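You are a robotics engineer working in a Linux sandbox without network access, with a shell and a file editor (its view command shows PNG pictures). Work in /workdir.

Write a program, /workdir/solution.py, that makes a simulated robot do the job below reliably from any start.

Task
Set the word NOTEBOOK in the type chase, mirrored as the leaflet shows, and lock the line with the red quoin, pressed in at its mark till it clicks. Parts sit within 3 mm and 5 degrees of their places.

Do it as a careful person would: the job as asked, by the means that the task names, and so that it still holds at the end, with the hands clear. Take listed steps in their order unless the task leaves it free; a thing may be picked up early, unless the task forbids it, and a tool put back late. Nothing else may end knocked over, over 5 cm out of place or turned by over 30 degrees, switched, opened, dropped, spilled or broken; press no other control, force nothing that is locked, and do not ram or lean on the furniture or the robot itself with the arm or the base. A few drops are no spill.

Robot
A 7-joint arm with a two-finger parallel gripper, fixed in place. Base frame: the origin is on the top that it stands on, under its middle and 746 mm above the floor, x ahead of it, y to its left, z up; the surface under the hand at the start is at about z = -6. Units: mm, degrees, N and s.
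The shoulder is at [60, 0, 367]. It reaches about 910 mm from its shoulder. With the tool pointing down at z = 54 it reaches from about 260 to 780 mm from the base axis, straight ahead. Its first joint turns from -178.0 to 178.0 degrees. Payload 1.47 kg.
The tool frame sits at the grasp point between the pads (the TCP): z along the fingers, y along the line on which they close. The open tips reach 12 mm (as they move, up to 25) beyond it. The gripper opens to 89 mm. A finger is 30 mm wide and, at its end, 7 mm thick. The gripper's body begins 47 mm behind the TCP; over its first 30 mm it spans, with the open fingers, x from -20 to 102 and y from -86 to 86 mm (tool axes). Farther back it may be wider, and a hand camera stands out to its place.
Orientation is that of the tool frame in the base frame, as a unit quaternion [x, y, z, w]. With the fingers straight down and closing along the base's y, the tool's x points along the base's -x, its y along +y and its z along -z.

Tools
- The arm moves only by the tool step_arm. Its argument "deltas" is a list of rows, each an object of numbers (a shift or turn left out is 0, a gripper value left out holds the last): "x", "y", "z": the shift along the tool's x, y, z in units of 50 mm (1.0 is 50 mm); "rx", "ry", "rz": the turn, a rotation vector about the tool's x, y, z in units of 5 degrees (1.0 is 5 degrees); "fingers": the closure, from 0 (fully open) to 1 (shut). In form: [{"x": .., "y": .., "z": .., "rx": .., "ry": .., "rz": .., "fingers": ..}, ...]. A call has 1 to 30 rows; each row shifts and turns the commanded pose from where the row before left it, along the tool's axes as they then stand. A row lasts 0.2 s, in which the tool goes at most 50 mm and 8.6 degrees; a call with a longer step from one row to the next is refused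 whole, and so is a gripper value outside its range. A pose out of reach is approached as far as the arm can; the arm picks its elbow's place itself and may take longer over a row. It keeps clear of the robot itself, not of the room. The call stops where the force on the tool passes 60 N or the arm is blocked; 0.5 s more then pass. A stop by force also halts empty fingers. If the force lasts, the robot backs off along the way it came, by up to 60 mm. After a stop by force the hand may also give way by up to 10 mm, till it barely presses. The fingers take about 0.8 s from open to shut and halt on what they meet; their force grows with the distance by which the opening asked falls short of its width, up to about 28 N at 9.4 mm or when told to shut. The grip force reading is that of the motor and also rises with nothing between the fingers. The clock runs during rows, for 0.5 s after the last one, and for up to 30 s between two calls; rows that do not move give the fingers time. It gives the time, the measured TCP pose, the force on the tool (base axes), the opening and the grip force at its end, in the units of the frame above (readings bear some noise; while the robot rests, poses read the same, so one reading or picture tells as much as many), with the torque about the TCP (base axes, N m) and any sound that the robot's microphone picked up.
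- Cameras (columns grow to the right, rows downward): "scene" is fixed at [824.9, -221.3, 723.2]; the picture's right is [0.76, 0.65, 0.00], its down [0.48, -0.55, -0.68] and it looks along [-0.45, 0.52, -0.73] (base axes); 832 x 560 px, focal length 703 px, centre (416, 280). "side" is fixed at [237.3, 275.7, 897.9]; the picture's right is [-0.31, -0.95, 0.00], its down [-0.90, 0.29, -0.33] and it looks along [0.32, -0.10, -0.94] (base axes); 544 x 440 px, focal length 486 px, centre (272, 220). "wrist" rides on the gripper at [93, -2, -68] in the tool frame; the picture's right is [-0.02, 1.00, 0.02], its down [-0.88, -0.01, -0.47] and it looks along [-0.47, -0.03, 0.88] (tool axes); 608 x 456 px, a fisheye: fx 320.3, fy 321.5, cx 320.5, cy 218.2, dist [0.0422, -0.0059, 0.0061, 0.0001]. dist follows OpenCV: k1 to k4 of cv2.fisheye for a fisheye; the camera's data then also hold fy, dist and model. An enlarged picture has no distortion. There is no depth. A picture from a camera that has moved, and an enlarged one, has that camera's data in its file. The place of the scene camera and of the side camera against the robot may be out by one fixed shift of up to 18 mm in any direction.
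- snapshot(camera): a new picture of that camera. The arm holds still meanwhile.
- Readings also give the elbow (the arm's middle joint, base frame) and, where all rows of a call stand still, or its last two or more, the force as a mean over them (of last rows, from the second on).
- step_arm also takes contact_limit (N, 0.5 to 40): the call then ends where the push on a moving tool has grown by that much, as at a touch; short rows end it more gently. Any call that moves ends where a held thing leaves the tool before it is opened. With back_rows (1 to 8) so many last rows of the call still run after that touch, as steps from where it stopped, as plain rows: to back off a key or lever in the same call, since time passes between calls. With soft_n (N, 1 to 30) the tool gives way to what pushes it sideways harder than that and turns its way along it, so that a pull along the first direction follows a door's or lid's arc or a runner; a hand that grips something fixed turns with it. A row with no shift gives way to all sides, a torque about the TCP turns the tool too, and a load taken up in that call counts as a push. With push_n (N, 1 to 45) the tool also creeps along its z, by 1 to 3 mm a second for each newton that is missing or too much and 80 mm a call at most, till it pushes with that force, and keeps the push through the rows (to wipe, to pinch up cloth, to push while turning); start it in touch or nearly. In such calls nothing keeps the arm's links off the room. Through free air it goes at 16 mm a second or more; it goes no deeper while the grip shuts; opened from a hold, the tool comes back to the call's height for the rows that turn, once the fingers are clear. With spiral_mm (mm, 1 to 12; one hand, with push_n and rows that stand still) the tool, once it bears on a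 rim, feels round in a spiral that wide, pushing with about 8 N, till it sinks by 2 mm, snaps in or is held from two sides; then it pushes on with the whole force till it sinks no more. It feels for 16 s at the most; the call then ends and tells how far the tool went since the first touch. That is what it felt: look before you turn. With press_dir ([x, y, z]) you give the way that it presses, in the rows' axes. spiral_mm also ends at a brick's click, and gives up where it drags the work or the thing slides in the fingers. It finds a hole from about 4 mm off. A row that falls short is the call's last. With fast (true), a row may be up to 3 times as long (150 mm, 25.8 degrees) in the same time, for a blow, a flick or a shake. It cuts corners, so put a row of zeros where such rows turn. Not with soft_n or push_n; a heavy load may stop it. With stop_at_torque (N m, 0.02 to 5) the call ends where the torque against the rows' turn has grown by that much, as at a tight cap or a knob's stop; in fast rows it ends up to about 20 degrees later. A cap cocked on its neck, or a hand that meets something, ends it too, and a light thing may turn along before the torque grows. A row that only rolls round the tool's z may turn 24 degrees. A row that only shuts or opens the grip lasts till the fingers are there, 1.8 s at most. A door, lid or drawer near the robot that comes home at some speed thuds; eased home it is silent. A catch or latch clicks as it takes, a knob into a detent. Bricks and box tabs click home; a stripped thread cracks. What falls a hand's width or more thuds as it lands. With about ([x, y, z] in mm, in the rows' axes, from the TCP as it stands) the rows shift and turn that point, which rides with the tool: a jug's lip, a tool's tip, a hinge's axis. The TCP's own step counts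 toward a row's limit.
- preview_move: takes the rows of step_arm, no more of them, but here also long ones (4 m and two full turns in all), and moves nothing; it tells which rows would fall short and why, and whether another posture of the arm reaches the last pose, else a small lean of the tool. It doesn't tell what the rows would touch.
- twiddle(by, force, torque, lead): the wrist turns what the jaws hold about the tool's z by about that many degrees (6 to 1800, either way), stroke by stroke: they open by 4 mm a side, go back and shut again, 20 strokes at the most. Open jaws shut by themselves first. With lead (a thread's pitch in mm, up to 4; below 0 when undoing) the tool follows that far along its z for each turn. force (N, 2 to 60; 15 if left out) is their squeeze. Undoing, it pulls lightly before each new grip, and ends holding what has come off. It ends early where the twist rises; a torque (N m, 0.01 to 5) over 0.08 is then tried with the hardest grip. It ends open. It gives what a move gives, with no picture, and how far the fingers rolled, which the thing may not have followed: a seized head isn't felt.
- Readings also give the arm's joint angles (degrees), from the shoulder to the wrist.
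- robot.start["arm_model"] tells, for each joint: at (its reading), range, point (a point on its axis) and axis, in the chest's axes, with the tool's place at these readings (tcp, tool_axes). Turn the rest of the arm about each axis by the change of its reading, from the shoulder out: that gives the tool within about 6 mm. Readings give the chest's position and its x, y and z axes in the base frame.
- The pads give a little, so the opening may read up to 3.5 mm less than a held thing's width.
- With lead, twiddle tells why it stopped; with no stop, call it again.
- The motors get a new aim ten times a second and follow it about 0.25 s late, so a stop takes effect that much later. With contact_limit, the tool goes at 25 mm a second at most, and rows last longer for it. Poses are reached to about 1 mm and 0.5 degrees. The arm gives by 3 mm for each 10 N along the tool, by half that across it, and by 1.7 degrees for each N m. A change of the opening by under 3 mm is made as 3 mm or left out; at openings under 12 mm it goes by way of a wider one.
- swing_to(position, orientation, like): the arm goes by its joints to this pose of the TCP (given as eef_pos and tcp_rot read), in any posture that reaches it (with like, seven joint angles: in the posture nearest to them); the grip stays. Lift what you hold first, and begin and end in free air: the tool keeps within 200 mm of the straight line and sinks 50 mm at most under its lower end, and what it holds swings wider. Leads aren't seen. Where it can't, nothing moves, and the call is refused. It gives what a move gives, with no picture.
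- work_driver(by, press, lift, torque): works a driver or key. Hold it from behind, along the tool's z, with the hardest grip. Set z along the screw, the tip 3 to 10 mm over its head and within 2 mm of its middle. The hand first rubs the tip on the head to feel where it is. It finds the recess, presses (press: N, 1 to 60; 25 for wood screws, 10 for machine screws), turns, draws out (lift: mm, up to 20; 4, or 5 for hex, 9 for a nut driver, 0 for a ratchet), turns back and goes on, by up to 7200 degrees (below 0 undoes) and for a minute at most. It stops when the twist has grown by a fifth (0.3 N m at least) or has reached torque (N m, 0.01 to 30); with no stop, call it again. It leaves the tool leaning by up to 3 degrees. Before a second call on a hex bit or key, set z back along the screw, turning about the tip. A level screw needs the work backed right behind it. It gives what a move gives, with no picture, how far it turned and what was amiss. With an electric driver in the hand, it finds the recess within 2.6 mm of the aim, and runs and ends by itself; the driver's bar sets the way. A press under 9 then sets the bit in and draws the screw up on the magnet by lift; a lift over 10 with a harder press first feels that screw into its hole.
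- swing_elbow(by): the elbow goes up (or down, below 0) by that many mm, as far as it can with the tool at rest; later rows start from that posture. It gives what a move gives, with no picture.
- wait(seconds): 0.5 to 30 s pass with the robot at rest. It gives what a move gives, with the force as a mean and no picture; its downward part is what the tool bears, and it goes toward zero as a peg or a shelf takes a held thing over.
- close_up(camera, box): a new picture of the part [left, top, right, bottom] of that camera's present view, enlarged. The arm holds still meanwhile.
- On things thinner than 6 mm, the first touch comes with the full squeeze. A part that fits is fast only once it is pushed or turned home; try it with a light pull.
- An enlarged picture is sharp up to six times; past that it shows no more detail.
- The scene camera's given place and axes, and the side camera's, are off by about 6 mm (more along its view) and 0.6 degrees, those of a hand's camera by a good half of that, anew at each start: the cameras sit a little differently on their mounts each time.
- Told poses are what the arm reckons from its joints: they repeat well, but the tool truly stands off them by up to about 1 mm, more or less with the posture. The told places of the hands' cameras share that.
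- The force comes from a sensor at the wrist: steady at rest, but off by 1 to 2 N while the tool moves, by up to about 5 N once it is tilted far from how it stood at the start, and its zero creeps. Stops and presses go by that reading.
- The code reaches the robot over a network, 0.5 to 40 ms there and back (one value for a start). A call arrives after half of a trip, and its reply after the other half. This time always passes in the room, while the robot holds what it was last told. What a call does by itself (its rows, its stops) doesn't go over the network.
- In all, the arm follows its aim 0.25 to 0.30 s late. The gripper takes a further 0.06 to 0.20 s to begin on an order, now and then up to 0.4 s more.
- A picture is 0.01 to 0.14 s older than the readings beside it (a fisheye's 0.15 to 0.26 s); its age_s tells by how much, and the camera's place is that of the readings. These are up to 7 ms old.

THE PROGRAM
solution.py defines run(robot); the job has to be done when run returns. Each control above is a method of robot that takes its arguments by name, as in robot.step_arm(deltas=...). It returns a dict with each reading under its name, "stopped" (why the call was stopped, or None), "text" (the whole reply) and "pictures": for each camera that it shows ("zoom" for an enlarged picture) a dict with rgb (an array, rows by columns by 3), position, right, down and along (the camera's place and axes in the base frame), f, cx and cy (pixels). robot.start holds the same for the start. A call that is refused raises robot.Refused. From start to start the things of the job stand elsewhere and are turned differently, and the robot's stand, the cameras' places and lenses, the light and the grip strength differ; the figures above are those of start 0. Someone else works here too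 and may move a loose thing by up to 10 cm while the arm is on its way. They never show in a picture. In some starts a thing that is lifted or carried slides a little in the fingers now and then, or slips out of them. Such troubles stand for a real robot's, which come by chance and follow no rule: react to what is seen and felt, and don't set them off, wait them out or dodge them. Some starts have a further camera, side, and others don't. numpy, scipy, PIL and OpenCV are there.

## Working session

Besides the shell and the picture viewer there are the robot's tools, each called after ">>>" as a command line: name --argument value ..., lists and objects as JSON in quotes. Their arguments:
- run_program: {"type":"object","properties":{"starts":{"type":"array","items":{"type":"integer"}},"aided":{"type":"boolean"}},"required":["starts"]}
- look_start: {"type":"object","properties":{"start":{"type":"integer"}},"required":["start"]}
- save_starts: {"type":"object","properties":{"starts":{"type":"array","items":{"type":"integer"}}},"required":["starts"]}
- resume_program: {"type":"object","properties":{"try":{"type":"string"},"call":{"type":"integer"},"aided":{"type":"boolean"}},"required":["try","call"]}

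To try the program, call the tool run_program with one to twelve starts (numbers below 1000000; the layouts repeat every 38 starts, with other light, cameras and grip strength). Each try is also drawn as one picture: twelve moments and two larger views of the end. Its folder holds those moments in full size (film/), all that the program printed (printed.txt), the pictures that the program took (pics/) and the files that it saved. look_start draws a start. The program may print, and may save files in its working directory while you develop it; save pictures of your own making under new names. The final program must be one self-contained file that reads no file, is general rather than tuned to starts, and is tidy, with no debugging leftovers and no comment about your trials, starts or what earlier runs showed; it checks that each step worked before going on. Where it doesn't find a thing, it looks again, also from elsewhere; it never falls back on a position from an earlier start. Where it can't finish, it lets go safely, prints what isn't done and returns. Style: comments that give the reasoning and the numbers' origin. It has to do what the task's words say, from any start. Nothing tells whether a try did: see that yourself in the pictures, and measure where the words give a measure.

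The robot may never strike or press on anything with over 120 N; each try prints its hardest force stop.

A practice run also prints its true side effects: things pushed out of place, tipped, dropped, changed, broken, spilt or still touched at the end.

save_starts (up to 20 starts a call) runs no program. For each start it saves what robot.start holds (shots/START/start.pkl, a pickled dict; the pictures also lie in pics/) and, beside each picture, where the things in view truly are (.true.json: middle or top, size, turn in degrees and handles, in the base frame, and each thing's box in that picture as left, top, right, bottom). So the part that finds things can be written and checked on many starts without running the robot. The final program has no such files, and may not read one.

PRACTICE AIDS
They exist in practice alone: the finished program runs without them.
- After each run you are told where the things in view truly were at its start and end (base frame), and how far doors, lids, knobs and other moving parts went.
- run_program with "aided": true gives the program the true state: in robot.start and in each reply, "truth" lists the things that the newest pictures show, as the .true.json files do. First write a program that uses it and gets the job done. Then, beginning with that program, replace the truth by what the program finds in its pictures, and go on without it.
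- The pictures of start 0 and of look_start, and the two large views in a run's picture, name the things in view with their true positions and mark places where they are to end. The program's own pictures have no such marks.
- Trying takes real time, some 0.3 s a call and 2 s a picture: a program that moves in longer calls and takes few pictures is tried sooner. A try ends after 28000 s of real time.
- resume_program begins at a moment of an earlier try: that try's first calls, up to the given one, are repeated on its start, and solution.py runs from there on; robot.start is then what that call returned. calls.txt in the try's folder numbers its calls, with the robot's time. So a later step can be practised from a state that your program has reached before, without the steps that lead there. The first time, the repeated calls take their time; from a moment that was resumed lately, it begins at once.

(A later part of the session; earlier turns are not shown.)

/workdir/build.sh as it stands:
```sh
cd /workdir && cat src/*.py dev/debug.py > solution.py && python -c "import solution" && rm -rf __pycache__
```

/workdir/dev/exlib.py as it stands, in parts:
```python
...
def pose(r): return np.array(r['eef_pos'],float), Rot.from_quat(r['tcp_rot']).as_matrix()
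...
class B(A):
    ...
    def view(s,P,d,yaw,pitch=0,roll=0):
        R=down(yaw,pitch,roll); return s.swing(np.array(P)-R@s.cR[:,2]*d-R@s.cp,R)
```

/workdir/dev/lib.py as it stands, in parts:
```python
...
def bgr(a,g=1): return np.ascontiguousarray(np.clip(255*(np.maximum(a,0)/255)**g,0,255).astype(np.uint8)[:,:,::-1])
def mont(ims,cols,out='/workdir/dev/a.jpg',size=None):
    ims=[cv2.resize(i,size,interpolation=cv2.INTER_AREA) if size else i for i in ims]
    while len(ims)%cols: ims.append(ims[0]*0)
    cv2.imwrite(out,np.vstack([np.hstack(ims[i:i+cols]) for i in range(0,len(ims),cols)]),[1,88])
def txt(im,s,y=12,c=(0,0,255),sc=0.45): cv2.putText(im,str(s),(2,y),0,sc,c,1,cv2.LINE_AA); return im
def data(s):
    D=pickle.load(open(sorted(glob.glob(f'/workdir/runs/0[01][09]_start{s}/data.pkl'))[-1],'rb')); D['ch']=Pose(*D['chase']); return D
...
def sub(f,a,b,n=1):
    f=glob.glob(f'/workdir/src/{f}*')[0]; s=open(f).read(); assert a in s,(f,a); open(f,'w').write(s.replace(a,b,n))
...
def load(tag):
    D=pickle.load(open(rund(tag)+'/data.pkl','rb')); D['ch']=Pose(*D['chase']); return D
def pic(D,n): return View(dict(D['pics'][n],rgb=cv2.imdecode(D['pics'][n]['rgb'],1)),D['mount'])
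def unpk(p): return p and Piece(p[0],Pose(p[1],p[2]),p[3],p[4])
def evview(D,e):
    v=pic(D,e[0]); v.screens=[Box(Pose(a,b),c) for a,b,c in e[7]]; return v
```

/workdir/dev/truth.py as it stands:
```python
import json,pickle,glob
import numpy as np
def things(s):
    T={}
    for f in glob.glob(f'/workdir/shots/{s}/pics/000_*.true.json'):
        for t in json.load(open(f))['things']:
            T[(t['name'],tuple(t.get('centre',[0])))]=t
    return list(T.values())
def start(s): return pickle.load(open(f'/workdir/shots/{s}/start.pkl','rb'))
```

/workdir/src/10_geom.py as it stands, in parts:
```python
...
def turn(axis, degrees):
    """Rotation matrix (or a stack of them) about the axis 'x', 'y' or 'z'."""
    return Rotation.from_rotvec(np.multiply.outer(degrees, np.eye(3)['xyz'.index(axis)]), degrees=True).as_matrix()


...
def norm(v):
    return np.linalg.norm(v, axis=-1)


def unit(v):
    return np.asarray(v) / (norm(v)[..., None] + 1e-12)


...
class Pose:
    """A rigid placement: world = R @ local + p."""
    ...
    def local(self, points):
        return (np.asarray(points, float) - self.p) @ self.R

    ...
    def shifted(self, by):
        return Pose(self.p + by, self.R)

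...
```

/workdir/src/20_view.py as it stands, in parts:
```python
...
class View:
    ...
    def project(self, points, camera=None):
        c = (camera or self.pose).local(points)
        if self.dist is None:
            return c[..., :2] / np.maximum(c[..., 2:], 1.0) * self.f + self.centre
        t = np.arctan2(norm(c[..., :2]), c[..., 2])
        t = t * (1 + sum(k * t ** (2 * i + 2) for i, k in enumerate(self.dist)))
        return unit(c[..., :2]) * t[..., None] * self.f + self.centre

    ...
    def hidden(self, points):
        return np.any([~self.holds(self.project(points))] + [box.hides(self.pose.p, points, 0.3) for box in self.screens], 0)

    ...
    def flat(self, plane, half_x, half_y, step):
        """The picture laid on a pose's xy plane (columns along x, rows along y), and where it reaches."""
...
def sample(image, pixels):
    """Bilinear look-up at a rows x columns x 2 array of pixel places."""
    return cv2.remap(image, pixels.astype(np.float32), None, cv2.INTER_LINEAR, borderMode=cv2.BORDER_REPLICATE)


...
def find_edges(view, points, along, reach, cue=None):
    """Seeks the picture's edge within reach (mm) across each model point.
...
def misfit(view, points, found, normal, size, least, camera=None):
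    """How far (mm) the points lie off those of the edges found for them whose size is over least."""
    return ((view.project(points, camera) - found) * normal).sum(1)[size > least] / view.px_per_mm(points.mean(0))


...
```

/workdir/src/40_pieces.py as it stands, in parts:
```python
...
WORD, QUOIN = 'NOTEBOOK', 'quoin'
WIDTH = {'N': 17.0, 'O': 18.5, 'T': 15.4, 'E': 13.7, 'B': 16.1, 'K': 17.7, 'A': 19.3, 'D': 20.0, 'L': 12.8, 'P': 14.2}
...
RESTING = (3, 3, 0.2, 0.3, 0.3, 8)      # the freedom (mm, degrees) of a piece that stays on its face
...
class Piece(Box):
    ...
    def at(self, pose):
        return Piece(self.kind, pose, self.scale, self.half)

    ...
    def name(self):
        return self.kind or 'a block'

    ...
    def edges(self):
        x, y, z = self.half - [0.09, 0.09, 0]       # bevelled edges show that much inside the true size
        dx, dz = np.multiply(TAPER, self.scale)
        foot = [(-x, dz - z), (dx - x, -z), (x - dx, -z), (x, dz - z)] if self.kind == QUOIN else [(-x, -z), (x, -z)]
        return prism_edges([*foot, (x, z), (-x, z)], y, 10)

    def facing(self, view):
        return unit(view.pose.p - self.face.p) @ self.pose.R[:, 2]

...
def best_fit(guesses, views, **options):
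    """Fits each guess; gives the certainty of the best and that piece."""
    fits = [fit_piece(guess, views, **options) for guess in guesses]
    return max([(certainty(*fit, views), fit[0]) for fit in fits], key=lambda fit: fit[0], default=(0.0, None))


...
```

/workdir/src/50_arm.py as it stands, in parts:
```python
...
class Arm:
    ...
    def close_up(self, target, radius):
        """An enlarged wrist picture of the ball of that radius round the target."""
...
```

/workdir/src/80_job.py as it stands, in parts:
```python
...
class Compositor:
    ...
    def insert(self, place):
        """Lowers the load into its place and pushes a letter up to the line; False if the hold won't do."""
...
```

View /workdir/dev/a.jpg

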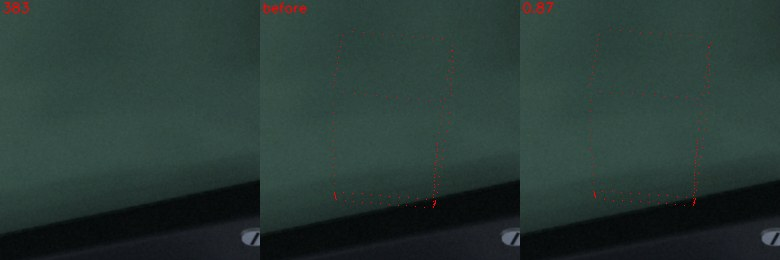

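```bash
cd /workdir/dev && cat > t33.py <<'E'
from lib import *
import collections
def grain(v):
    a=np.sqrt(cv2.blur(v.rgb[::1,::1],(2,7))[::7,::3]+8)/5
    return np.median(norm(np.diff(a,axis=1)))
def support(p,v,least):
    P,A,N=p.edges(); pose=p.pose; sight=unit(pose.local(v.pose.p)-P); sh=(N@sight[...,None]).max((1,2))>0.12
    sh&=~v.hidden(pose(P))
    if sh.sum()<5: return np.nan
    e=find_edges(v,pose(P[sh]),A[sh]@pose.R.T,0.5)
    return (abs(misfit(v,pose(P[sh]),*e,least))<0.35).sum()/sh.sum()
def colour(p,v):
    P=p.pose(0.7*p.edges()[0]); P=P[~v.hidden(P)]
    if not len(P): return np.nan
    return (reddish if p.kind==QUOIN else brassy)(sample(v.rgb,v.project(P)[None])).mean()
for d in sorted(glob.glob('/workdir/runs/0[12][09]*/data.pkl'))[-24:]:
    tag=d.split('/')[-2]; D=load(tag); R=[];C=[]
    for e in D['ev']:
        p=unpk(e[2])
        if not p: continue
        v=None
        if p.kind in WIDTH and p.upright and len(R)>8: continue
        v=evview(D,e); g=grain(v); q=p.at(p.pose.shifted([9,7,0]))
        R.append([g]+[support(x,v,l) for x in (p,q) for l in (0.025,max(0.025,2.5*g),max(0.025,3.2*g))])
        if p.kind not in WIDTH or p.facing(v)<0.35: C.append((round(float(colour(p,v)),2),p.name[0]))
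    print(tag[-9:],np.round(np.nanmedian(R,0),3),'min',np.nanmin(R,0)[1:4],sorted(C)[:3])
E
python t33.py
```

```text
_start122 [0.02 1.   1.   1.   0.46 0.22 0.15] min [0.41 0.14 0.11] [(0.0, 'K'), (0.9, 'q'), (0.98, 'K')]
_start124 [0.02 1.   1.   1.   0.66 0.14 0.08] min [0.68 0.43 0.38] [(0.7, 'O'), (0.7, 'q'), (0.73, 'O')]
_start125 [0.03 1.   1.   1.   0.72 0.2  0.12] min [0.88 0.85 0.81] [(0.76, 'B'), (0.77, 'B'), (0.87, 'B')]
_start126 [0.02 0.98 0.98 0.98 0.47 0.18 0.12] min [0.87 0.81 0.81] [(0.98, 'q'), (0.99, 'q'), (1.0, 'q')]
_start151 [0.01 1.   1.   1.   0.47 0.21 0.11] min [0.85 0.8  0.8 ] [(0.73, 'q'), (0.74, 'q'), (0.98, 'O')]
start2017 [0.02 0.96 0.96 0.96 0.71 0.16 0.1 ] min [0.75 0.13 0.03] [(1.0, 'a'), (1.0, 'q'), (1.0, 'q')]
start2018 [0.01 0.99 0.99 0.99 0.35 0.24 0.15] min [0.8 0.8 0.8] [(0.76, 'a'), (0.86, 'a'), (0.87, 'a')]
start2019 [0.02 1.   1.   1.   0.67 0.23 0.12] min [0.8  0.47 0.41] [(0.96, 'q'), (0.97, 'O'), (0.97, 'O')]
start2021 [0.01 1.   1.   1.   0.34 0.14 0.11] min [0.95 0.94 0.92] [(0.87, 'q'), (0.94, 'q'), (0.98, 'q')]
start2023 [0.02 1.   1.   1.   0.54 0.17 0.09] min [0.41 0.1  0.01] [(0.09, 'a'), (0.59, 'a'), (0.63, 'a')]
start2030 [0.02 1.   1.   1.   0.71 0.25 0.14] min [0.97 0.97 0.97] [(0.66, 'q'), (0.89, 'q'), (0.99, 'q')]
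start2031 [0.02 1.   1.   1.   0.62 0.12 0.05] min [0.95 0.94 0.91] [(0.77, 'q'), (0.99, 'q'), (1.0, 'q')]
start2000 [0.01 1.   1.   1.   0.3  0.17 0.11] min [0.96 0.93 0.93] [(0.66, 'q'), (0.94, 'q'), (0.97, 'q')]
start2001 [0.03 1.   1.   1.   0.77 0.19 0.11] min [0.9 0.9 0.9] []
start2003 [0.02 1.   1.   1.   0.39 0.18 0.12] min [0.94 0.92 0.92] [(0.97, 'T'), (0.99, 'T'), (1.0, 'q')]
start2005 [0.01 1.   1.   1.   0.33 0.23 0.13] min [0.79 0.79 0.79] [(1.0, 'q'), (1.0, 'q'), (1.0, 'q')]
start2006 [0.03 0.99 0.97 0.97 0.83 0.19 0.09] min [0.75 0.75 0.75] [(0.7, 'q'), (0.87, 'N'), (0.9, 'N')]
start2009 [0.02 1.   1.   1.   0.7  0.17 0.1 ] min [0.89 0.88 0.88] [(0.92, 'B'), (0.93, 'O'), (0.94, 'O')]
start2010 [0.03 1.   0.99 0.98 0.79 0.14 0.07] min [0.83 0.22 0.12] [(0.0, 'q'), (0.69, 'q'), (0.73, 'q')]
start2012 [0.02 1.   1.   1.   0.53 0.18 0.1 ] min [0.95 0.95 0.95] [(0.95, 'q'), (0.98, 'q'), (1.0, 'q')]
start2020 [0.03 1.   1.   1.   0.77 0.2  0.13] min [0.95 0.95 0.9 ] [(0.9, 'q'), (0.98, 'q'), (0.99, 'q')]
start2032 [0.03 1.   1.   1.   0.71 0.15 0.09] min [0.84 0.47 0.44] [(0.95, 'q'), (0.99, 'q'), (0.99, 'q')]
start2033 [0.02 1.   1.   1.   0.54 0.21 0.17] min [0.9  0.9  0.86] [(0.89, 'q'), (0.98, 'q'), (0.99, 'q')]
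start2037 [0.02 1.   1.   1.   0.55 0.16 0.11] min [0.88 0.88 0.88] [(0.95, 'q'), (0.97, 'q'), (0.99, 'q')]
```

```bash
cd /workdir/dev && cat > p31.py <<'E'
from lib import sub
sub('20','''    def project(self, points, camera=None):
''','''    @functools.cached_property
    def grain(self):
        """The typical step of colour that find_edges meets on a plain surface."""
        return np.median(norm(np.diff(evened(cv2.blur(self.rgb, (2, 7))[::7, ::3]), axis=1)))

    def project(self, points, camera=None):
''')
sub('20','''def find_edges(''','''def evened(rgb):
    """Colours on a scale on which the grain is the same in light and shade."""
    return np.sqrt(rgb + 8) / 5


def find_edges(''')
sub('20',"profile = np.sqrt(colours + 8) / 5 if","profile = evened(colours) if")
sub('40',"None, 0.025)]","None, max(3 * view.grain, 0.025))]")
sub('40',"cv2.Sobel(np.sqrt(self.rgb + 8), cv2","cv2.Sobel(evened(self.rgb), cv2")
sub('40',"(100 * size * f(angle))","(500 * size * f(angle))")
E
python p31.py && cat > t34.py <<'E'
from lib import *
S=[];W=[]
for d in sorted(glob.glob(f'/workdir/runs/{sys.argv[1]}*/data.pkl')):
    tag=d.split('/')[-2]; D=load(tag)
    L=[l for l in open(d[:-8]+'log.txt') if l.startswith('= again')]
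    last=None
    for e,l in zip(D['ev'],L):
        p=unpk(e[2]); m=re.search(r'TRUE (\w+) err \[(.*?)\]',l)
        if not p or not m: continue
        err=norm(np.array(m[2].split(),float)); right=err<6 and (p.kind is None or p.kind.lower()==m[1])
        v=evview(D,e); s,q=best_fit([p],[v],frame=e[4],spread=RESTING if e[5]==8 else (0.17,3,1,.3,.3,3))
        (S if right else W).append(s)
        if (right and s<0.76) or not right: print(tag[-9:],e[0],p.kind,m[1],round(err),'old',round(e[3],2),'new',round(s,2))
print(len(S),np.percentile(S,[0,1,5,25,50]))
E
(python t34.py 019 > o1.txt & python t34.py 020 > o2.txt; wait); cat o1.txt o2.txt
```

```text
_start122 327 K k 52 old 0.26 new 0.08
_start124 163 N n 7 old 0.8 new 0.76
_start124 167 N n 7 old 0.81 new 0.74
_start151 684 O o 1 old 0.75 new 0.7
start2017 159 O o 55 old 0.22 new 0.02
start2023 187 O o 53 old 0.12 new 0.02
start2023 276 None t 6 old 0.95 new 0.9
start2023 280 None t 6 old 0.94 new 0.95
817 [0.7  0.81 0.84 0.93 0.97]
start2001 423 O o 1 old 0.76 new 0.74
start2001 423 O o 1 old 0.77 new 0.75
start2001 498 O o 1 old 0.78 new 0.75
start2001 675 O o 1 old 0.73 new 0.72
start2010 383 quoin quoin 85 old 0.87 new 0.15
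start2032 265 O d 1 old 0.7 new 0.62
start2032 272 O d 6 old 0.76 new 0.71
start2032 276 O d 8 old 0.78 new 0.73
start2032 280 O d 8 old 0.76 new 0.72
start2032 287 O d 2 old 0.7 new 0.57
start2032 292 O d 2 old 0.65 new 0.61
start2032 333 O d 1 old 0.72 new 0.64
start2032 338 O d 1 old 0.73 new 0.63
start2032 345 O d 1 old 0.77 new 0.64
start2032 355 O d 1 old 0.7 new 0.7
start2032 403 O d 1 old 0.72 new 0.68
start2032 424 quoin quoin 2 old 0.84 new 0.7
start2032 471 O d 1 old 0.71 new 0.69
726 [0.7  0.77 0.82 0.93 0.97]
```

```bash
cd /workdir && sh build.sh && ls runs/020_start2032 && du -sh runs && df -h /workdir | tail -1 && python - <<'E'
import sys; sys.path.insert(0,'dev')
from lib import *
print('ok')
E
awk 'length>125' src/*.py | wc -l
```

```text
calls.txt
data.pkl
film
film.png
log.txt
pics
printed.txt
solution.py
5.1G	runs
/dev/vda        252G  7.0G   75G   9% /
ok
8
```

```bash
cd /workdir && cp solution.py dev/keep.py && cat > solution.py <<'E'
import numpy as np, cv2
def run(robot):
    t=[t for t in robot.start['truth'] if 'leaflet' in t['name']]
    P=robot.start['pictures']['scene']
    if not t: return
    d=np.array(t[0]['centre'])-P['position']; z=d@P['along']; u=P['cx']+P['f']*(d@P['right'])/z; v=P['cy']+P['f']*(d@P['down'])/z
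    r=190*P['f']/z; h,w=np.shape(P['rgb'])[:2]
    Z=robot.close_up(camera='scene',box=[int(max(u-r,0)),int(max(v-r,0)),int(min(u+r,w)),int(min(v+r,h))])['pictures']['zoom']
    cv2.imwrite('leaf.jpg',np.array(Z['rgb'],np.uint8)[:,:,::-1])
E
cd dev && cat > t35.py <<'E'
from lib import *
ims=[]
for d in sorted(glob.glob('/workdir/runs/0[12][09]*/data.pkl'))[-24:]:
    tag=d.split('/')[-2]; D=load(tag)
    if not D['foot']: continue
    pl=Pose(*D['foot'][:2])@Pose(R=turn('x',54))@Pose([0,160,0]); best=(0,None)
    for n in list(D['pics'])[:15]:
        v=pic(D,n); im,seen=v.flat(pl,150,165,3); s=seen.mean()**3*v.f[0]/norm(v.pose.p-pl.p)
        if s>best[0]: best=(s,v)
    im,seen=best[1].flat(pl,150,165,0.9); ims.append((best[0],txt(bgr(im*seen[...,None])[::-1].copy(),tag[-6:])))
mont([i for _,i in sorted(ims,key=lambda x:-x[0])[:12]],4)
E
python t35.py; cp keep.py ../solution.py
```

```text
(no output)
```

View /workdir/dev/a.jpg

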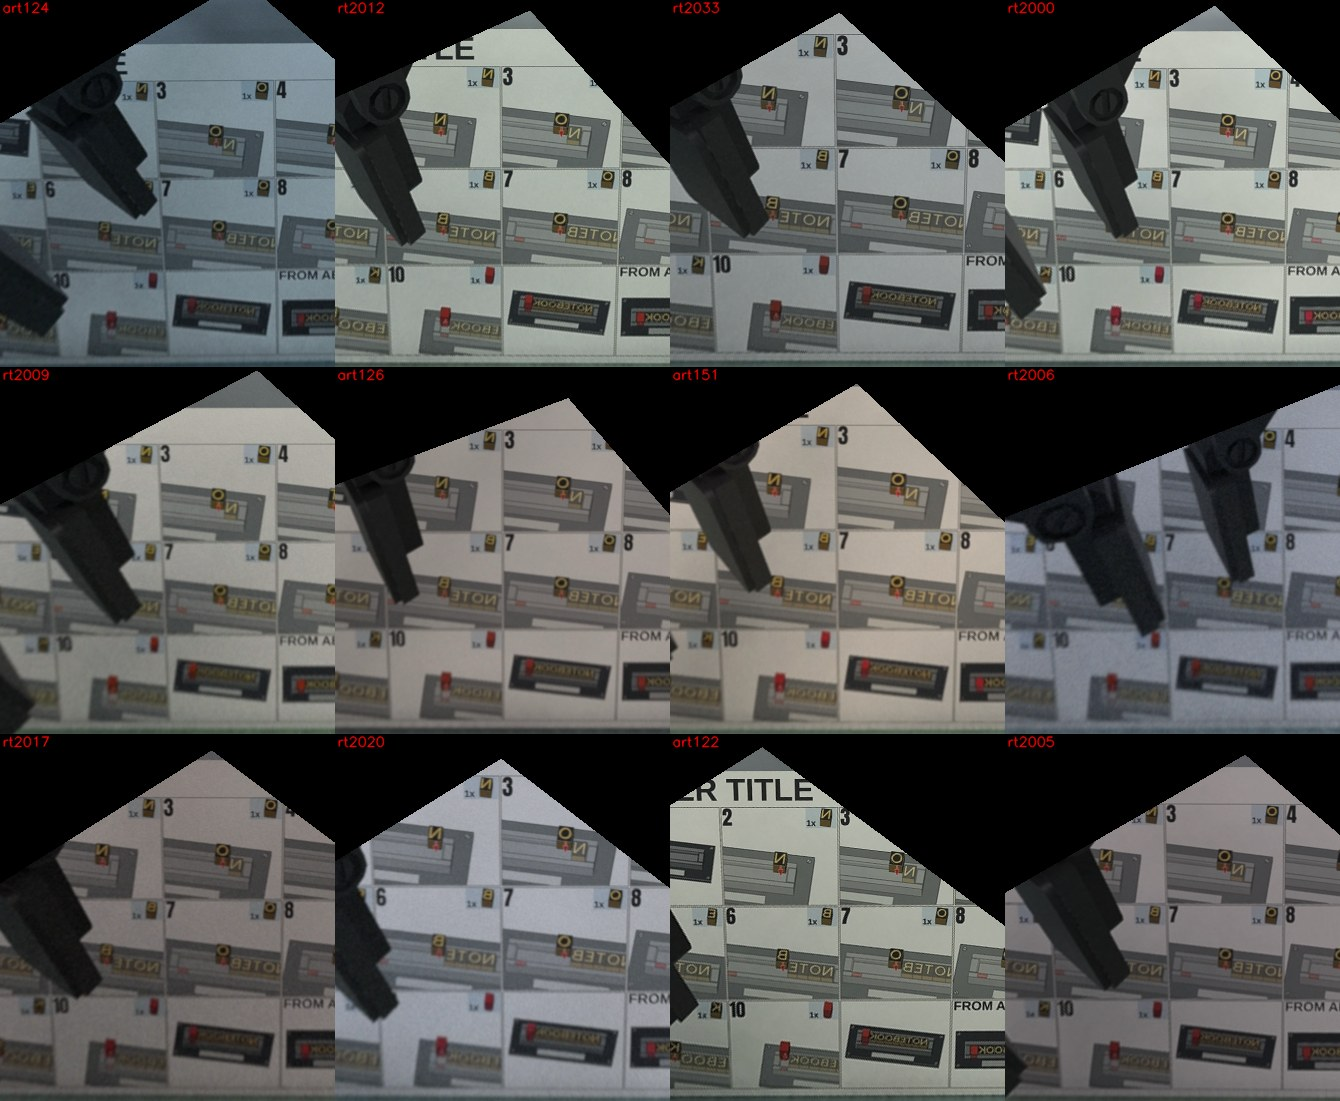

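>>> run_program --starts '[2032,2001,2010,2002,2004,2007,2008,2014,2015,2016,2027,2034]' --aided true

```text
start 2032: the program ran to its end; ended at 778 s after 608 calls; force stops 0; side effects: none; picture: runs/021_start2032/film.png
truly, at the start (base frame, mm): letter n type middle [236.0, 274.0, 16.0], turned -179.0 degrees; letter o type middle [687.0, 319.0, 16.0], turned -85.0 degrees; letter t type middle [703.0, 60.0, 6.0], turned 112.0 degrees; letter e type middle [222.0, 236.0, 16.0], turned 5.0 degrees; letter b type middle [646.0, 323.0, 16.0], turned 143.0 degrees; letter o type middle [741.0, 305.0, 16.0], turned -66.0 degrees; letter o type middle [589.0, 235.0, 16.0], turned -19.0 degrees; letter k type middle [309.0, 96.0, 6.0], turned -47.0 degrees; locking quoin middle [507.0, 355.0, 3.0], turned -168.0 degrees; letter l type middle [282.0, 213.0, 17.0], turned 2.0 degrees; letter d type middle [284.0, 276.0, 15.0], turned 2.0 degrees; letter p type middle [668.0, 225.0, 16.0], turned 2.0 degrees; letter a type middle [188.0, 272.0, 16.0], turned 2.0 degrees; leaflet middle [401.0, 482.0, 119.0], turned 4.0 degrees
truly, at the end (base frame, mm): letter n type middle [522.0, 222.0, 29.0], turned -178.0 degrees; letter o type middle [439.0, 219.0, 29.0], turned 2.0 degrees; letter t type middle [487.0, 220.0, 29.0], turned 2.0 degrees; letter e type middle [472.0, 220.0, 29.0], turned 2.0 degrees; letter b type middle [457.0, 219.0, 29.0], turned 2.0 degrees; letter o type middle [420.0, 218.0, 29.0], turned 2.0 degrees; letter o type middle [504.0, 221.0, 29.0], turned 2.0 degrees; letter k type middle [402.0, 217.0, 29.0], turned 2.0 degrees; locking quoin middle [383.0, 217.0, 35.0], turned -179.0 degrees; letter d type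 middle [284.0, 276.0, 15.0], turned 2.0 degrees; leaflet middle [401.0, 482.0, 119.0], turned 4.0 degrees; letter l type middle [282.0, 213.0, 17.0], turned 2.0 degrees; letter p type middle [668.0, 225.0, 16.0], turned 2.0 degrees; letter a type middle [188.0, 272.0, 16.0], turned 2.0 degrees
Looking again: B slipped out of the fingers.
Looking again: O slipped out of the fingers.
NOTEBOOK is set and the quoin has clicked home.

start 2001: the program ran to its end; ended at 1008 s after 798 calls; force stops 0; side effects: none; picture: runs/021_start2001/film.png
truly, at the start (base frame, mm): letter n type middle [490.0, 437.0, 9.0], turned 112.0 degrees; letter o type middle [572.0, 376.0, 19.0], turned 4.0 degrees; letter t type middle [548.0, 228.0, 9.0], turned 33.0 degrees; letter e type middle [260.0, 103.0, 9.0], turned -56.0 degrees; letter b type middle [128.0, 367.0, 19.0], turned 102.0 degrees; letter o type middle [643.0, 406.0, 19.0], turned 45.0 degrees; letter o type middle [374.0, 344.0, 19.0], turned -60.0 degrees; letter k type middle [162.0, 308.0, 19.0], turned 1.0 degrees; locking quoin middle [295.0, 426.0, 6.0], turned -15.0 degrees; letter p type middle [576.0, 312.0, 19.0], turned 4.0 degrees; letter l type middle [196.0, 283.0, 19.0], turned 4.0 degrees; letter d type middle [191.0, 347.0, 19.0], turned 4.0 degrees; leaflet middle [371.0, 580.0, 134.0], turned 0.0 degrees
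truly, at the end (base frame, mm): letter n type middle [431.0, 303.0, 32.0], turned 4.0 degrees; letter o type middle [413.0, 302.0, 32.0], turned 4.0 degrees; letter t type middle [396.0, 301.0, 32.0], turned 4.0 degrees; letter e type middle [381.0, 300.0, 32.0], turned 4.0 degrees; letter b type middle [366.0, 298.0, 32.0], turned 5.0 degrees; letter o type middle [348.0, 296.0, 32.0], turned 5.0 degrees; letter o type middle [329.0, 295.0, 32.0], turned -175.0 degrees; letter k type middle [311.0, 294.0, 32.0], turned 5.0 degrees; locking quoin middle [293.0, 293.0, 38.0], turned -175.0 degrees; letter l type middle [196.0, 283.0, 19.0], turned 4.0 degrees; letter d type middle [191.0, 347.0, 19.0], turned 4.0 degrees; letter a type middle [95.0, 339.0, 20.0], turned 4.0 degrees; letter p type middle [576.0, 312.0, 19.0], turned 4.0 degrees; leaflet middle [370.0, 582.0, 134.0], turned 0.0 degrees
Looking again: O slipped out of the fingers.
Looking again: O slipped out of the fingers.
Looking again: E slipped out of the fingers.
Looking again: B slipped out of the fingers.
Looking again: O slipped out of the fingers.
NOTEBOOK is set and the quoin has clicked home.

start 2010: the program ran to its end; ended at 585 s after 444 calls; force stops 0; side effects: none; picture: runs/021_start2010/film.png
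truly, at the start (base frame, mm): letter n type middle [597.0, 454.0, 2.0], turned 153.0 degrees; letter o type middle [611.0, 419.0, 0.0], turned -156.0 degrees; letter t type middle [251.0, 319.0, 12.0], turned 97.0 degrees; letter e type middle [207.0, 280.0, 12.0], turned 3.0 degrees; letter b type middle [347.0, 450.0, 2.0], turned -140.0 degrees; letter o type middle [707.0, 397.0, 12.0], turned 134.0 degrees; letter o type middle [593.0, 294.0, 8.0], turned -124.0 degrees; letter k type middle [733.0, 269.0, 12.0], turned 151.0 degrees; locking quoin middle [557.0, 378.0, -1.0], turned -115.0 degrees; letter a type middle [204.0, 344.0, 12.0], turned 3.0 degrees; letter d type middle [300.0, 348.0, 12.0], turned 3.0 degrees; letter l type middle [305.0, 284.0, 11.0], turned -1.0 degrees; leaflet middle [422.0, 582.0, 113.0], turned 0.0 degrees
truly, at the end (base frame, mm): letter n type middle [538.0, 297.0, 25.0], turned -177.0 degrees; letter o type middle [456.0, 293.0, 25.0], turned 3.0 degrees; letter t type middle [503.0, 295.0, 25.0], turned 3.0 degrees; letter e type middle [488.0, 295.0, 25.0], turned 3.0 degrees; letter b type middle [473.0, 294.0, 25.0], turned 3.0 degrees; letter o type middle [437.0, 292.0, 25.0], turned 3.0 degrees; letter o type middle [520.0, 296.0, 25.0], turned -177.0 degrees; letter k type middle [418.0, 292.0, 25.0], turned 3.0 degrees; locking quoin middle [400.0, 291.0, 31.0], turned 3.0 degrees; letter l type middle [305.0, 284.0, 11.0], turned -1.0 degrees; letter d type middle [300.0, 348.0, 12.0], turned 3.0 degrees; letter a type middle [204.0, 344.0, 12.0], turned 3.0 degrees; leaflet middle [422.0, 582.0, 113.0], turned 0.0 degrees; letter p type middle [686.0, 301.0, 12.0], turned 5.0 degrees
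NOTEBOOK is set and the quoin has clicked home.

start 2002: the program ran to its end; ended at 692 s after 543 calls; force stops 0; side effects: none; picture: runs/021_start2002/film.png
truly, at the start (base frame, mm): letter n type middle [591.0, 253.0, 4.0], turned 76.0 degrees; letter o type middle [646.0, 326.0, 6.0], turned -165.0 degrees; letter t type middle [803.0, 202.0, 3.0], turned 117.0 degrees; letter e type middle [219.0, 159.0, 17.0], turned 4.0 degrees; letter b type middle [265.0, 288.0, 7.0], turned 172.0 degrees; letter o type middle [662.0, 412.0, 7.0], turned 88.0 degrees; letter o type middle [629.0, 215.0, 17.0], turned -52.0 degrees; letter k type middle [307.0, 113.0, 6.0], turned -158.0 degrees; locking quoin middle [526.0, 277.0, 3.0], turned -16.0 degrees; letter a type middle [214.0, 223.0, 17.0], turned 4.0 degrees; leaflet middle [412.0, 458.0, 121.0], turned 2.0 degrees; letter d type middle [310.0, 230.0, 17.0], turned 4.0 degrees; letter l type middle [315.0, 166.0, 17.0], turned 4.0 degrees
truly, at the end (base frame, mm): letter n type middle [551.0, 186.0, 30.0], turned -176.0 degrees; letter o type middle [467.0, 180.0, 29.0], turned -176.0 degrees; letter t type middle [516.0, 183.0, 29.0], turned 4.0 degrees; letter e type middle [501.0, 182.0, 29.0], turned 4.0 degrees; letter b type middle [485.0, 181.0, 29.0], turned 4.0 degrees; letter o type middle [448.0, 178.0, 29.0], turned 4.0 degrees; letter o type middle [533.0, 184.0, 29.0], turned 4.0 degrees; letter k type middle [430.0, 177.0, 29.0], turned 4.0 degrees; locking quoin middle [411.0, 175.0, 36.0], turned -176.0 degrees; letter d type middle [310.0, 230.0, 17.0], turned 4.0 degrees; letter l type middle [315.0, 166.0, 17.0], turned 4.0 degrees; leaflet middle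 [412.0, 458.0, 121.0], turned 2.0 degrees; letter p type middle [693.0, 193.0, 16.0], turned 4.0 degrees; letter a type middle [214.0, 223.0, 17.0], turned 4.0 degrees
Looking again: a block is not where it was.
NOTEBOOK is set and the quoin has clicked home.

start 2004: the program ran to its end; ended at 631 s after 494 calls; force stops 0; side effects: none; picture: runs/021_start2004/film.png
truly, at the start (base frame, mm): letter n type middle [531.0, 306.0, 11.0], turned -179.0 degrees; letter o type middle [620.0, 331.0, 19.0], turned 1.0 degrees; letter t type middle [668.0, 268.0, 19.0], turned 1.0 degrees; letter e type middle [180.0, 351.0, 19.0], turned 94.0 degrees; letter b type middle [142.0, 261.0, 19.0], turned -1.0 degrees; letter o type middle [668.0, 332.0, 19.0], turned 1.0 degrees; letter o type middle [458.0, 188.0, 7.0], turned -164.0 degrees; letter k type middle [275.0, 157.0, 9.0], turned -43.0 degrees; locking quoin middle [257.0, 423.0, 5.0], turned -163.0 degrees
truly, at the end (base frame, mm): letter n type middle [475.0, 267.0, 32.0], turned -179.0 degrees; letter o type middle [391.0, 266.0, 32.0], turned 1.0 degrees; letter t type middle [440.0, 267.0, 32.0], turned 1.0 degrees; letter e type middle [425.0, 266.0, 32.0], turned 1.0 degrees; letter b type middle [409.0, 267.0, 32.0], turned 1.0 degrees; letter o type middle [372.0, 266.0, 32.0], turned 1.0 degrees; letter o type middle [457.0, 267.0, 32.0], turned -179.0 degrees; letter k type middle [353.0, 266.0, 32.0], turned 1.0 degrees; locking quoin middle [335.0, 266.0, 38.0], turned -179.0 degrees; letter l type middle [238.0, 262.0, 20.0], turned 1.0 degrees; letter d type middle [238.0, 326.0, 18.0], turned 1.0 degrees; letter a type middle [142.0, 325.0, 19.0],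 turned 1.0 degrees; leaflet middle [384.0, 552.0, 124.0], turned -2.0 degrees; letter p type middle [620.0, 267.0, 19.0], turned 1.0 degrees
Looking again: the fingers did not shut squarely on quoin.
NOTEBOOK is set and the quoin has clicked home.

start 2007: the program ran to its end; ended at 543 s after 427 calls; force stops 0; side effects: none; picture: runs/021_start2007/film.png
truly, at the start (base frame, mm): letter n type middle [548.0, 255.0, 6.0], turned -37.0 degrees; letter o type middle [720.0, 187.0, 16.0], turned -3.0 degrees; letter t type middle [716.0, -26.0, 6.0], turned -51.0 degrees; letter e type middle [239.0, 150.0, 16.0], turned -3.0 degrees; letter b type middle [335.0, 301.0, 6.0], turned -84.0 degrees; letter o type middle [779.0, 251.0, 5.0], turned 147.0 degrees; letter o type middle [690.0, 51.0, 6.0], turned 87.0 degrees; letter k type middle [273.0, 174.0, 16.0], turned 15.0 degrees; locking quoin middle [438.0, 227.0, 3.0], turned -166.0 degrees; letter a type middle [243.0, 213.0, 17.0], turned -3.0 degrees; letter d type middle [339.0, 208.0, 17.0], turned -3.0 degrees; letter l type middle [335.0, 144.0, 17.0], turned -3.0 degrees; leaflet middle [612.0, 402.0, 126.0], turned 2.0 degrees
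truly, at the end (base frame, mm): letter n type middle [568.0, 133.0, 27.0], turned 177.0 degrees; letter o type middle [489.0, 138.0, 27.0], turned -3.0 degrees; letter t type middle [534.0, 135.0, 27.0], turned -3.0 degrees; letter e type middle [520.0, 136.0, 27.0], turned -3.0 degrees; letter b type middle [506.0, 137.0, 27.0], turned -3.0 degrees; letter o type middle [471.0, 139.0, 27.0], turned 177.0 degrees; letter o type middle [551.0, 134.0, 27.0], turned 177.0 degrees; letter k type middle [453.0, 139.0, 27.0], turned -3.0 degrees; locking quoin middle [435.0, 141.0, 34.0], turned 177.0 degrees; letter d type middle [339.0, 208.0, 17.0], turned -3.0 degrees; letter l type middle [335.0, 144.0, 17.0], turned -3.0 degrees; leaflet middle [612.0, 402.0, 126.0], turned 2.0 degrees; letter p type middle [716.0, 123.0, 17.0], turned -3.0 degrees; letter a type middle [243.0, 213.0, 17.0], turned -3.0 degrees
NOTEBOOK is set and the quoin has clicked home.

start 2008: the program ran to its end; ended at 573 s after 438 calls; force stops 0; side effects: none; picture: runs/021_start2008/film.png
truly, at the start (base frame, mm): letter n type middle [508.0, 396.0, 10.0], turned 20.0 degrees; letter o type middle [669.0, 356.0, 20.0], turned 2.0 degrees; letter t type middle [742.0, 322.0, 20.0], turned -130.0 degrees; letter e type middle [194.0, 272.0, 20.0], turned 2.0 degrees; letter b type middle [258.0, 400.0, 10.0], turned -142.0 degrees; letter o type middle [770.0, 413.0, 10.0], turned -2.0 degrees; letter o type middle [577.0, 261.0, 10.0], turned -85.0 degrees; letter k type middle [263.0, 214.0, 7.0], turned 128.0 degrees; locking quoin middle [435.0, 380.0, 6.0], turned 23.0 degrees; letter a type middle [192.0, 336.0, 20.0], turned 2.0 degrees;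 letter d type middle [287.0, 340.0, 19.0], turned 2.0 degrees; letter l type middle [288.0, 275.0, 20.0], turned 5.0 degrees
truly, at the end (base frame, mm): letter n type middle [522.0, 288.0, 31.0], turned 2.0 degrees; letter o type middle [444.0, 284.0, 31.0], turned -178.0 degrees; letter t type middle [489.0, 287.0, 31.0], turned 2.0 degrees; letter e type middle [475.0, 286.0, 31.0], turned 2.0 degrees; letter b type middle [461.0, 285.0, 31.0], turned 2.0 degrees; letter o type middle [426.0, 283.0, 31.0], turned -178.0 degrees; letter o type middle [505.0, 287.0, 31.0], turned 2.0 degrees; letter k type middle [408.0, 282.0, 31.0], turned 2.0 degrees; locking quoin middle [391.0, 282.0, 37.0], turned -178.0 degrees; letter l type middle [288.0, 275.0, 20.0], turned 5.0 degrees; letter d type middle [287.0, 340.0, 19.0], turned 2.0 degrees; letter a type middle [192.0, 336.0, 20.0], turned 2.0 degrees; letter p type middle [672.0, 292.0, 20.0], turned 2.0 degrees; leaflet middle [535.0, 571.0, 135.0], turned 5.0 degrees
NOTEBOOK is set and the quoin has clicked home.

start 2014: the program ran to its end; ended at 564 s after 446 calls; force stops 0; side effects: none; picture: runs/021_start2014/film.png
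truly, at the start (base frame, mm): letter n type middle [479.0, 286.0, 6.0], turned 69.0 degrees; letter o type middle [545.0, 275.0, 6.0], turned 60.0 degrees; letter t type middle [716.0, 198.0, 16.0], turned -84.0 degrees; letter e type middle [203.0, 208.0, 16.0], turned -5.0 degrees; letter b type middle [283.0, 337.0, 6.0], turned 158.0 degrees; letter o type middle [669.0, 330.0, 6.0], turned 16.0 degrees; letter o type middle [552.0, 213.0, 17.0], turned -168.0 degrees; letter k type middle [229.0, 168.0, 16.0], turned -106.0 degrees; locking quoin middle [393.0, 320.0, 3.0], turned -171.0 degrees; letter l type middle [298.0, 199.0, 15.0], turned -5.0 degrees; letter p type middle [679.0, 163.0, 16.0], turned -5.0 degrees; letter d type middle [304.0, 262.0, 16.0], turned -5.0 degrees
truly, at the end (base frame, mm): letter n type middle [535.0, 178.0, 29.0], turned -5.0 degrees; letter o type middle [517.0, 180.0, 29.0], turned -5.0 degrees; letter t type middle [499.0, 181.0, 29.0], turned -5.0 degrees; letter e type middle [484.0, 183.0, 29.0], turned -5.0 degrees; letter b type middle [468.0, 184.0, 29.0], turned -5.0 degrees; letter o type middle [431.0, 188.0, 29.0], turned -5.0 degrees; letter o type middle [451.0, 186.0, 29.0], turned 175.0 degrees; letter k type middle [413.0, 189.0, 29.0], turned -5.0 degrees; locking quoin middle [394.0, 191.0, 36.0], turned 175.0 degrees; letter l type middle [298.0, 199.0, 15.0], turned -5.0 degrees; letter d type middle [304.0, 262.0, 16.0], turned -5.0 degrees; letter a type middle [209.0, 271.0, 15.0], turned -5.0 degrees; letter p type middle [679.0, 163.0, 16.0], turned -5.0 degrees; leaflet middle [506.0, 480.0, 119.0], turned -5.0 degrees
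Looking again: E does not sit in its place.
NOTEBOOK is set and the quoin has clicked home.

start 2015: the program ran to its end; ended at 653 s after 508 calls; force stops 0; side effects: none; picture: runs/021_start2015/film.png
truly, at the start (base frame, mm): letter n type middle [628.0, 222.0, 5.0], turned -147.0 degrees; letter o type middle [657.0, 76.0, 15.0], turned -5.0 degrees; letter t type middle [809.0, 161.0, 5.0], turned -77.0 degrees; letter e type middle [182.0, 94.0, 15.0], turned -7.0 degrees; letter b type middle [252.0, 216.0, 5.0], turned 5.0 degrees; letter o type middle [722.0, 162.0, 5.0], turned -56.0 degrees; letter o type middle [562.0, 23.0, 10.0], turned -71.0 degrees; letter k type middle [205.0, 31.0, 4.0], turned 173.0 degrees; locking quoin middle [424.0, 177.0, 2.0], turned -175.0 degrees; letter l type middle [278.0, 83.0, 15.0], turned -7.0 degrees; letter d type middle [285.0, 146.0, 15.0], turned -7.0 degrees; letter p type middle [657.0, 38.0, 15.0], turned -7.0 degrees; letter a type middle [190.0, 157.0, 15.0], turned -7.0 degrees
truly, at the end (base frame, mm): letter n type middle [511.0, 57.0, 27.0], turned 173.0 degrees; letter o type middle [430.0, 67.0, 27.0], turned -7.0 degrees; letter t type middle [477.0, 61.0, 27.0], turned -7.0 degrees; letter e type middle [462.0, 63.0, 27.0], turned -7.0 degrees; letter b type middle [448.0, 65.0, 27.0], turned -7.0 degrees; letter o type middle [412.0, 69.0, 27.0], turned -7.0 degrees; letter o type middle [494.0, 59.0, 27.0], turned -7.0 degrees; letter k type middle [394.0, 71.0, 27.0], turned -7.0 degrees; locking quoin middle [376.0, 73.0, 34.0], turned -7.0 degrees; letter d type middle [285.0, 146.0, 15.0], turned -7.0 degrees; letter l type middle [278.0, 83.0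, 15.0], turned -7.0 degrees; letter p type middle [657.0, 38.0, 15.0], turned -7.0 degrees; leaflet middle [401.0, 348.0, 116.0], turned 2.0 degrees; letter a type middle [190.0, 157.0, 15.0], turned -7.0 degrees
NOTEBOOK is set and the quoin has clicked home.

start 2016: the program ran to its end; ended at 553 s after 426 calls; force stops 0; side effects: none; picture: runs/021_start2016/film.png
truly, at the start (base frame, mm): letter n type middle [473.0, -180.0, 5.0], turned -71.0 degrees; letter o type middle [587.0, -302.0, 15.0], turned 106.0 degrees; letter t type middle [444.0, -526.0, 5.0], turned -96.0 degrees; letter e type middle [222.0, -62.0, 15.0], turned -39.0 degrees; letter b type middle [338.0, 8.0, 5.0], turned 2.0 degrees; letter o type middle [657.0, -364.0, 15.0], turned 142.0 degrees; letter o type middle [454.0, -348.0, 7.0], turned 137.0 degrees; letter k type middle [262.0, -72.0, 15.0], turned -52.0 degrees; locking quoin middle [413.0, -133.0, 1.0], turned -33.0 degrees; leaflet middle [615.0, -60.0, 127.0], turned -43.0 degrees; letter d type middle [308.0, -78.0, 15.0], turned -43.0 degrees; letter l type middle [264.0, -124.0, 15.0], turned -43.0 degrees; letter a type middle [238.0, -12.0, 14.0], turned -43.0 degrees
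truly, at the end (base frame, mm): letter n type middle [439.0, -285.0, 28.0], turned 137.0 degrees; letter o type middle [377.0, -228.0, 28.0], turned 137.0 degrees; letter t type middle [412.0, -260.0, 28.0], turned -43.0 degrees; letter e type middle [402.0, -250.0, 28.0], turned -43.0 degrees; letter b type middle [390.0, -240.0, 28.0], turned -43.0 degrees; letter o type middle [363.0, -215.0, 28.0], turned 137.0 degrees; letter o type middle [425.0, -272.0, 28.0], turned 137.0 degrees; letter k type middle [350.0, -202.0, 28.0], turned -43.0 degrees; locking quoin middle [336.0, -189.0, 34.0], turned -43.0 degrees; letter d type middle [308.0, -78.0, 15.0], turned -43.0 degrees; letter l type middle [264.0, -124.0, 15.0], turned -43.0 degrees; leaflet middle [615.0, -60.0, 127.0], turned -43.0 degrees; letter p type middle [542.0, -385.0, 16.0], turned -43.0 degrees; letter a type middle [238.0, -12.0, 14.0], turned -43.0 degrees
NOTEBOOK is set and the quoin has clicked home.

start 2027: the program ran to its end; ended at 637 s after 494 calls; force stops 0; side effects: none; picture: runs/021_start2027/film.png
truly, at the start (base frame, mm): letter n type middle [586.0, 156.0, 6.0], turned -81.0 degrees; letter o type middle [607.0, 274.0, 6.0], turned -72.0 degrees; letter t type middle [659.0, 172.0, 6.0], turned 103.0 degrees; letter e type middle [200.0, -52.0, 6.0], turned -31.0 degrees; letter b type middle [194.0, 145.0, 16.0], turned -6.0 degrees; letter o type middle [731.0, 172.0, 6.0], turned -23.0 degrees; letter o type middle [536.0, 18.0, 16.0], turned 62.0 degrees; letter k type middle [195.0, 11.0, 4.0], turned 9.0 degrees; locking quoin middle [430.0, 146.0, 3.0], turned -40.0 degrees
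truly, at the end (base frame, mm): letter n type middle [471.0, 53.0, 29.0], turned 174.0 degrees; letter o type middle [387.0, 62.0, 29.0], turned -6.0 degrees; letter t type middle [435.0, 57.0, 29.0], turned -6.0 degrees; letter e type middle [420.0, 59.0, 29.0], turned -6.0 degrees; letter b type middle [405.0, 60.0, 29.0], turned -6.0 degrees; letter o type middle [368.0, 64.0, 29.0], turned -6.0 degrees; letter o type middle [453.0, 55.0, 29.0], turned -6.0 degrees; letter k type middle [349.0, 66.0, 29.0], turned -6.0 degrees; locking quoin middle [330.0, 68.0, 36.0], turned 174.0 degrees; letter d type middle [242.0, 140.0, 16.0], turned -6.0 degrees; letter l type middle [235.0, 76.0, 15.0], turned -6.0 degrees; letter p type middle [614.0, 37.0, 16.0], turned -6.0 degrees; leaflet middle [342.0, 356.0, 125.0], turned -5.0 degrees; letter a type middle [146.0, 150.0, 16.0], turned -6.0 degrees
Looking again: a swing ended early: None.
NOTEBOOK is set and the quoin has clicked home.

start 2034: the program ran to its end; ended at 805 s after 634 calls; force stops 0; side effects: none; picture: runs/021_start2034/film.png
truly, at the start (base frame, mm): letter n type middle [516.0, -268.0, 13.0], turned -44.0 degrees; letter o type middle [601.0, -263.0, 1.0], turned -69.0 degrees; letter t type middle [402.0, -431.0, 3.0], turned 42.0 degrees; letter e type middle [164.0, -131.0, 3.0], turned 89.0 degrees; letter b type middle [305.0, 60.0, 3.0], turned -108.0 degrees; letter o type middle [510.0, -486.0, 3.0], turned -7.0 degrees; letter o type middle [431.0, -307.0, 13.0], turned 45.0 degrees; letter k type middle [173.0, -90.0, 1.0], turned -105.0 degrees; locking quoin middle [487.0, -194.0, 0.0], turned 108.0 degrees; letter l type middle [242.0,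 -66.0, 14.0], turned -47.0 degrees; letter p type middle [500.0, -347.0, 14.0], turned -47.0 degrees; letter d type middle [289.0, -22.0, 13.0], turned -47.0 degrees; letter a type middle [224.0, 48.0, 14.0], turned -47.0 degrees; leaflet middle [517.0, 25.0, 118.0], turned -52.0 degrees
truly, at the end (base frame, mm): letter n type middle [400.0, -234.0, 24.0], turned -47.0 degrees; letter o type middle [348.0, -178.0, 24.0], turned -47.0 degrees; letter t type middle [377.0, -210.0, 24.0], turned -47.0 degrees; letter e type middle [368.0, -200.0, 24.0], turned -47.0 degrees; letter b type middle [359.0, -190.0, 24.0], turned -47.0 degrees; letter o type middle [336.0, -165.0, 24.0], turned -47.0 degrees; letter o type middle [388.0, -222.0, 24.0], turned 133.0 degrees; letter k type middle [324.0, -153.0, 24.0], turned -47.0 degrees; locking quoin middle [313.0, -140.0, 30.0], turned -47.0 degrees; leaflet middle [517.0, 25.0, 118.0], turned -52.0 degrees; letter d type middle [289.0, -22.0, 13.0], turned -47.0 degrees; letter l type middle [242.0, -66.0, 14.0], turned -47.0 degrees; letter p type middle [500.0, -347.0, 14.0], turned -47.0 degrees; letter a type middle [224.0, 48.0, 14.0], turned -47.0 degrees
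Looking again: O slipped out of the fingers.
Looking again: O slipped out of the fingers.
NOTEBOOK is set and the quoin has clicked home.
```

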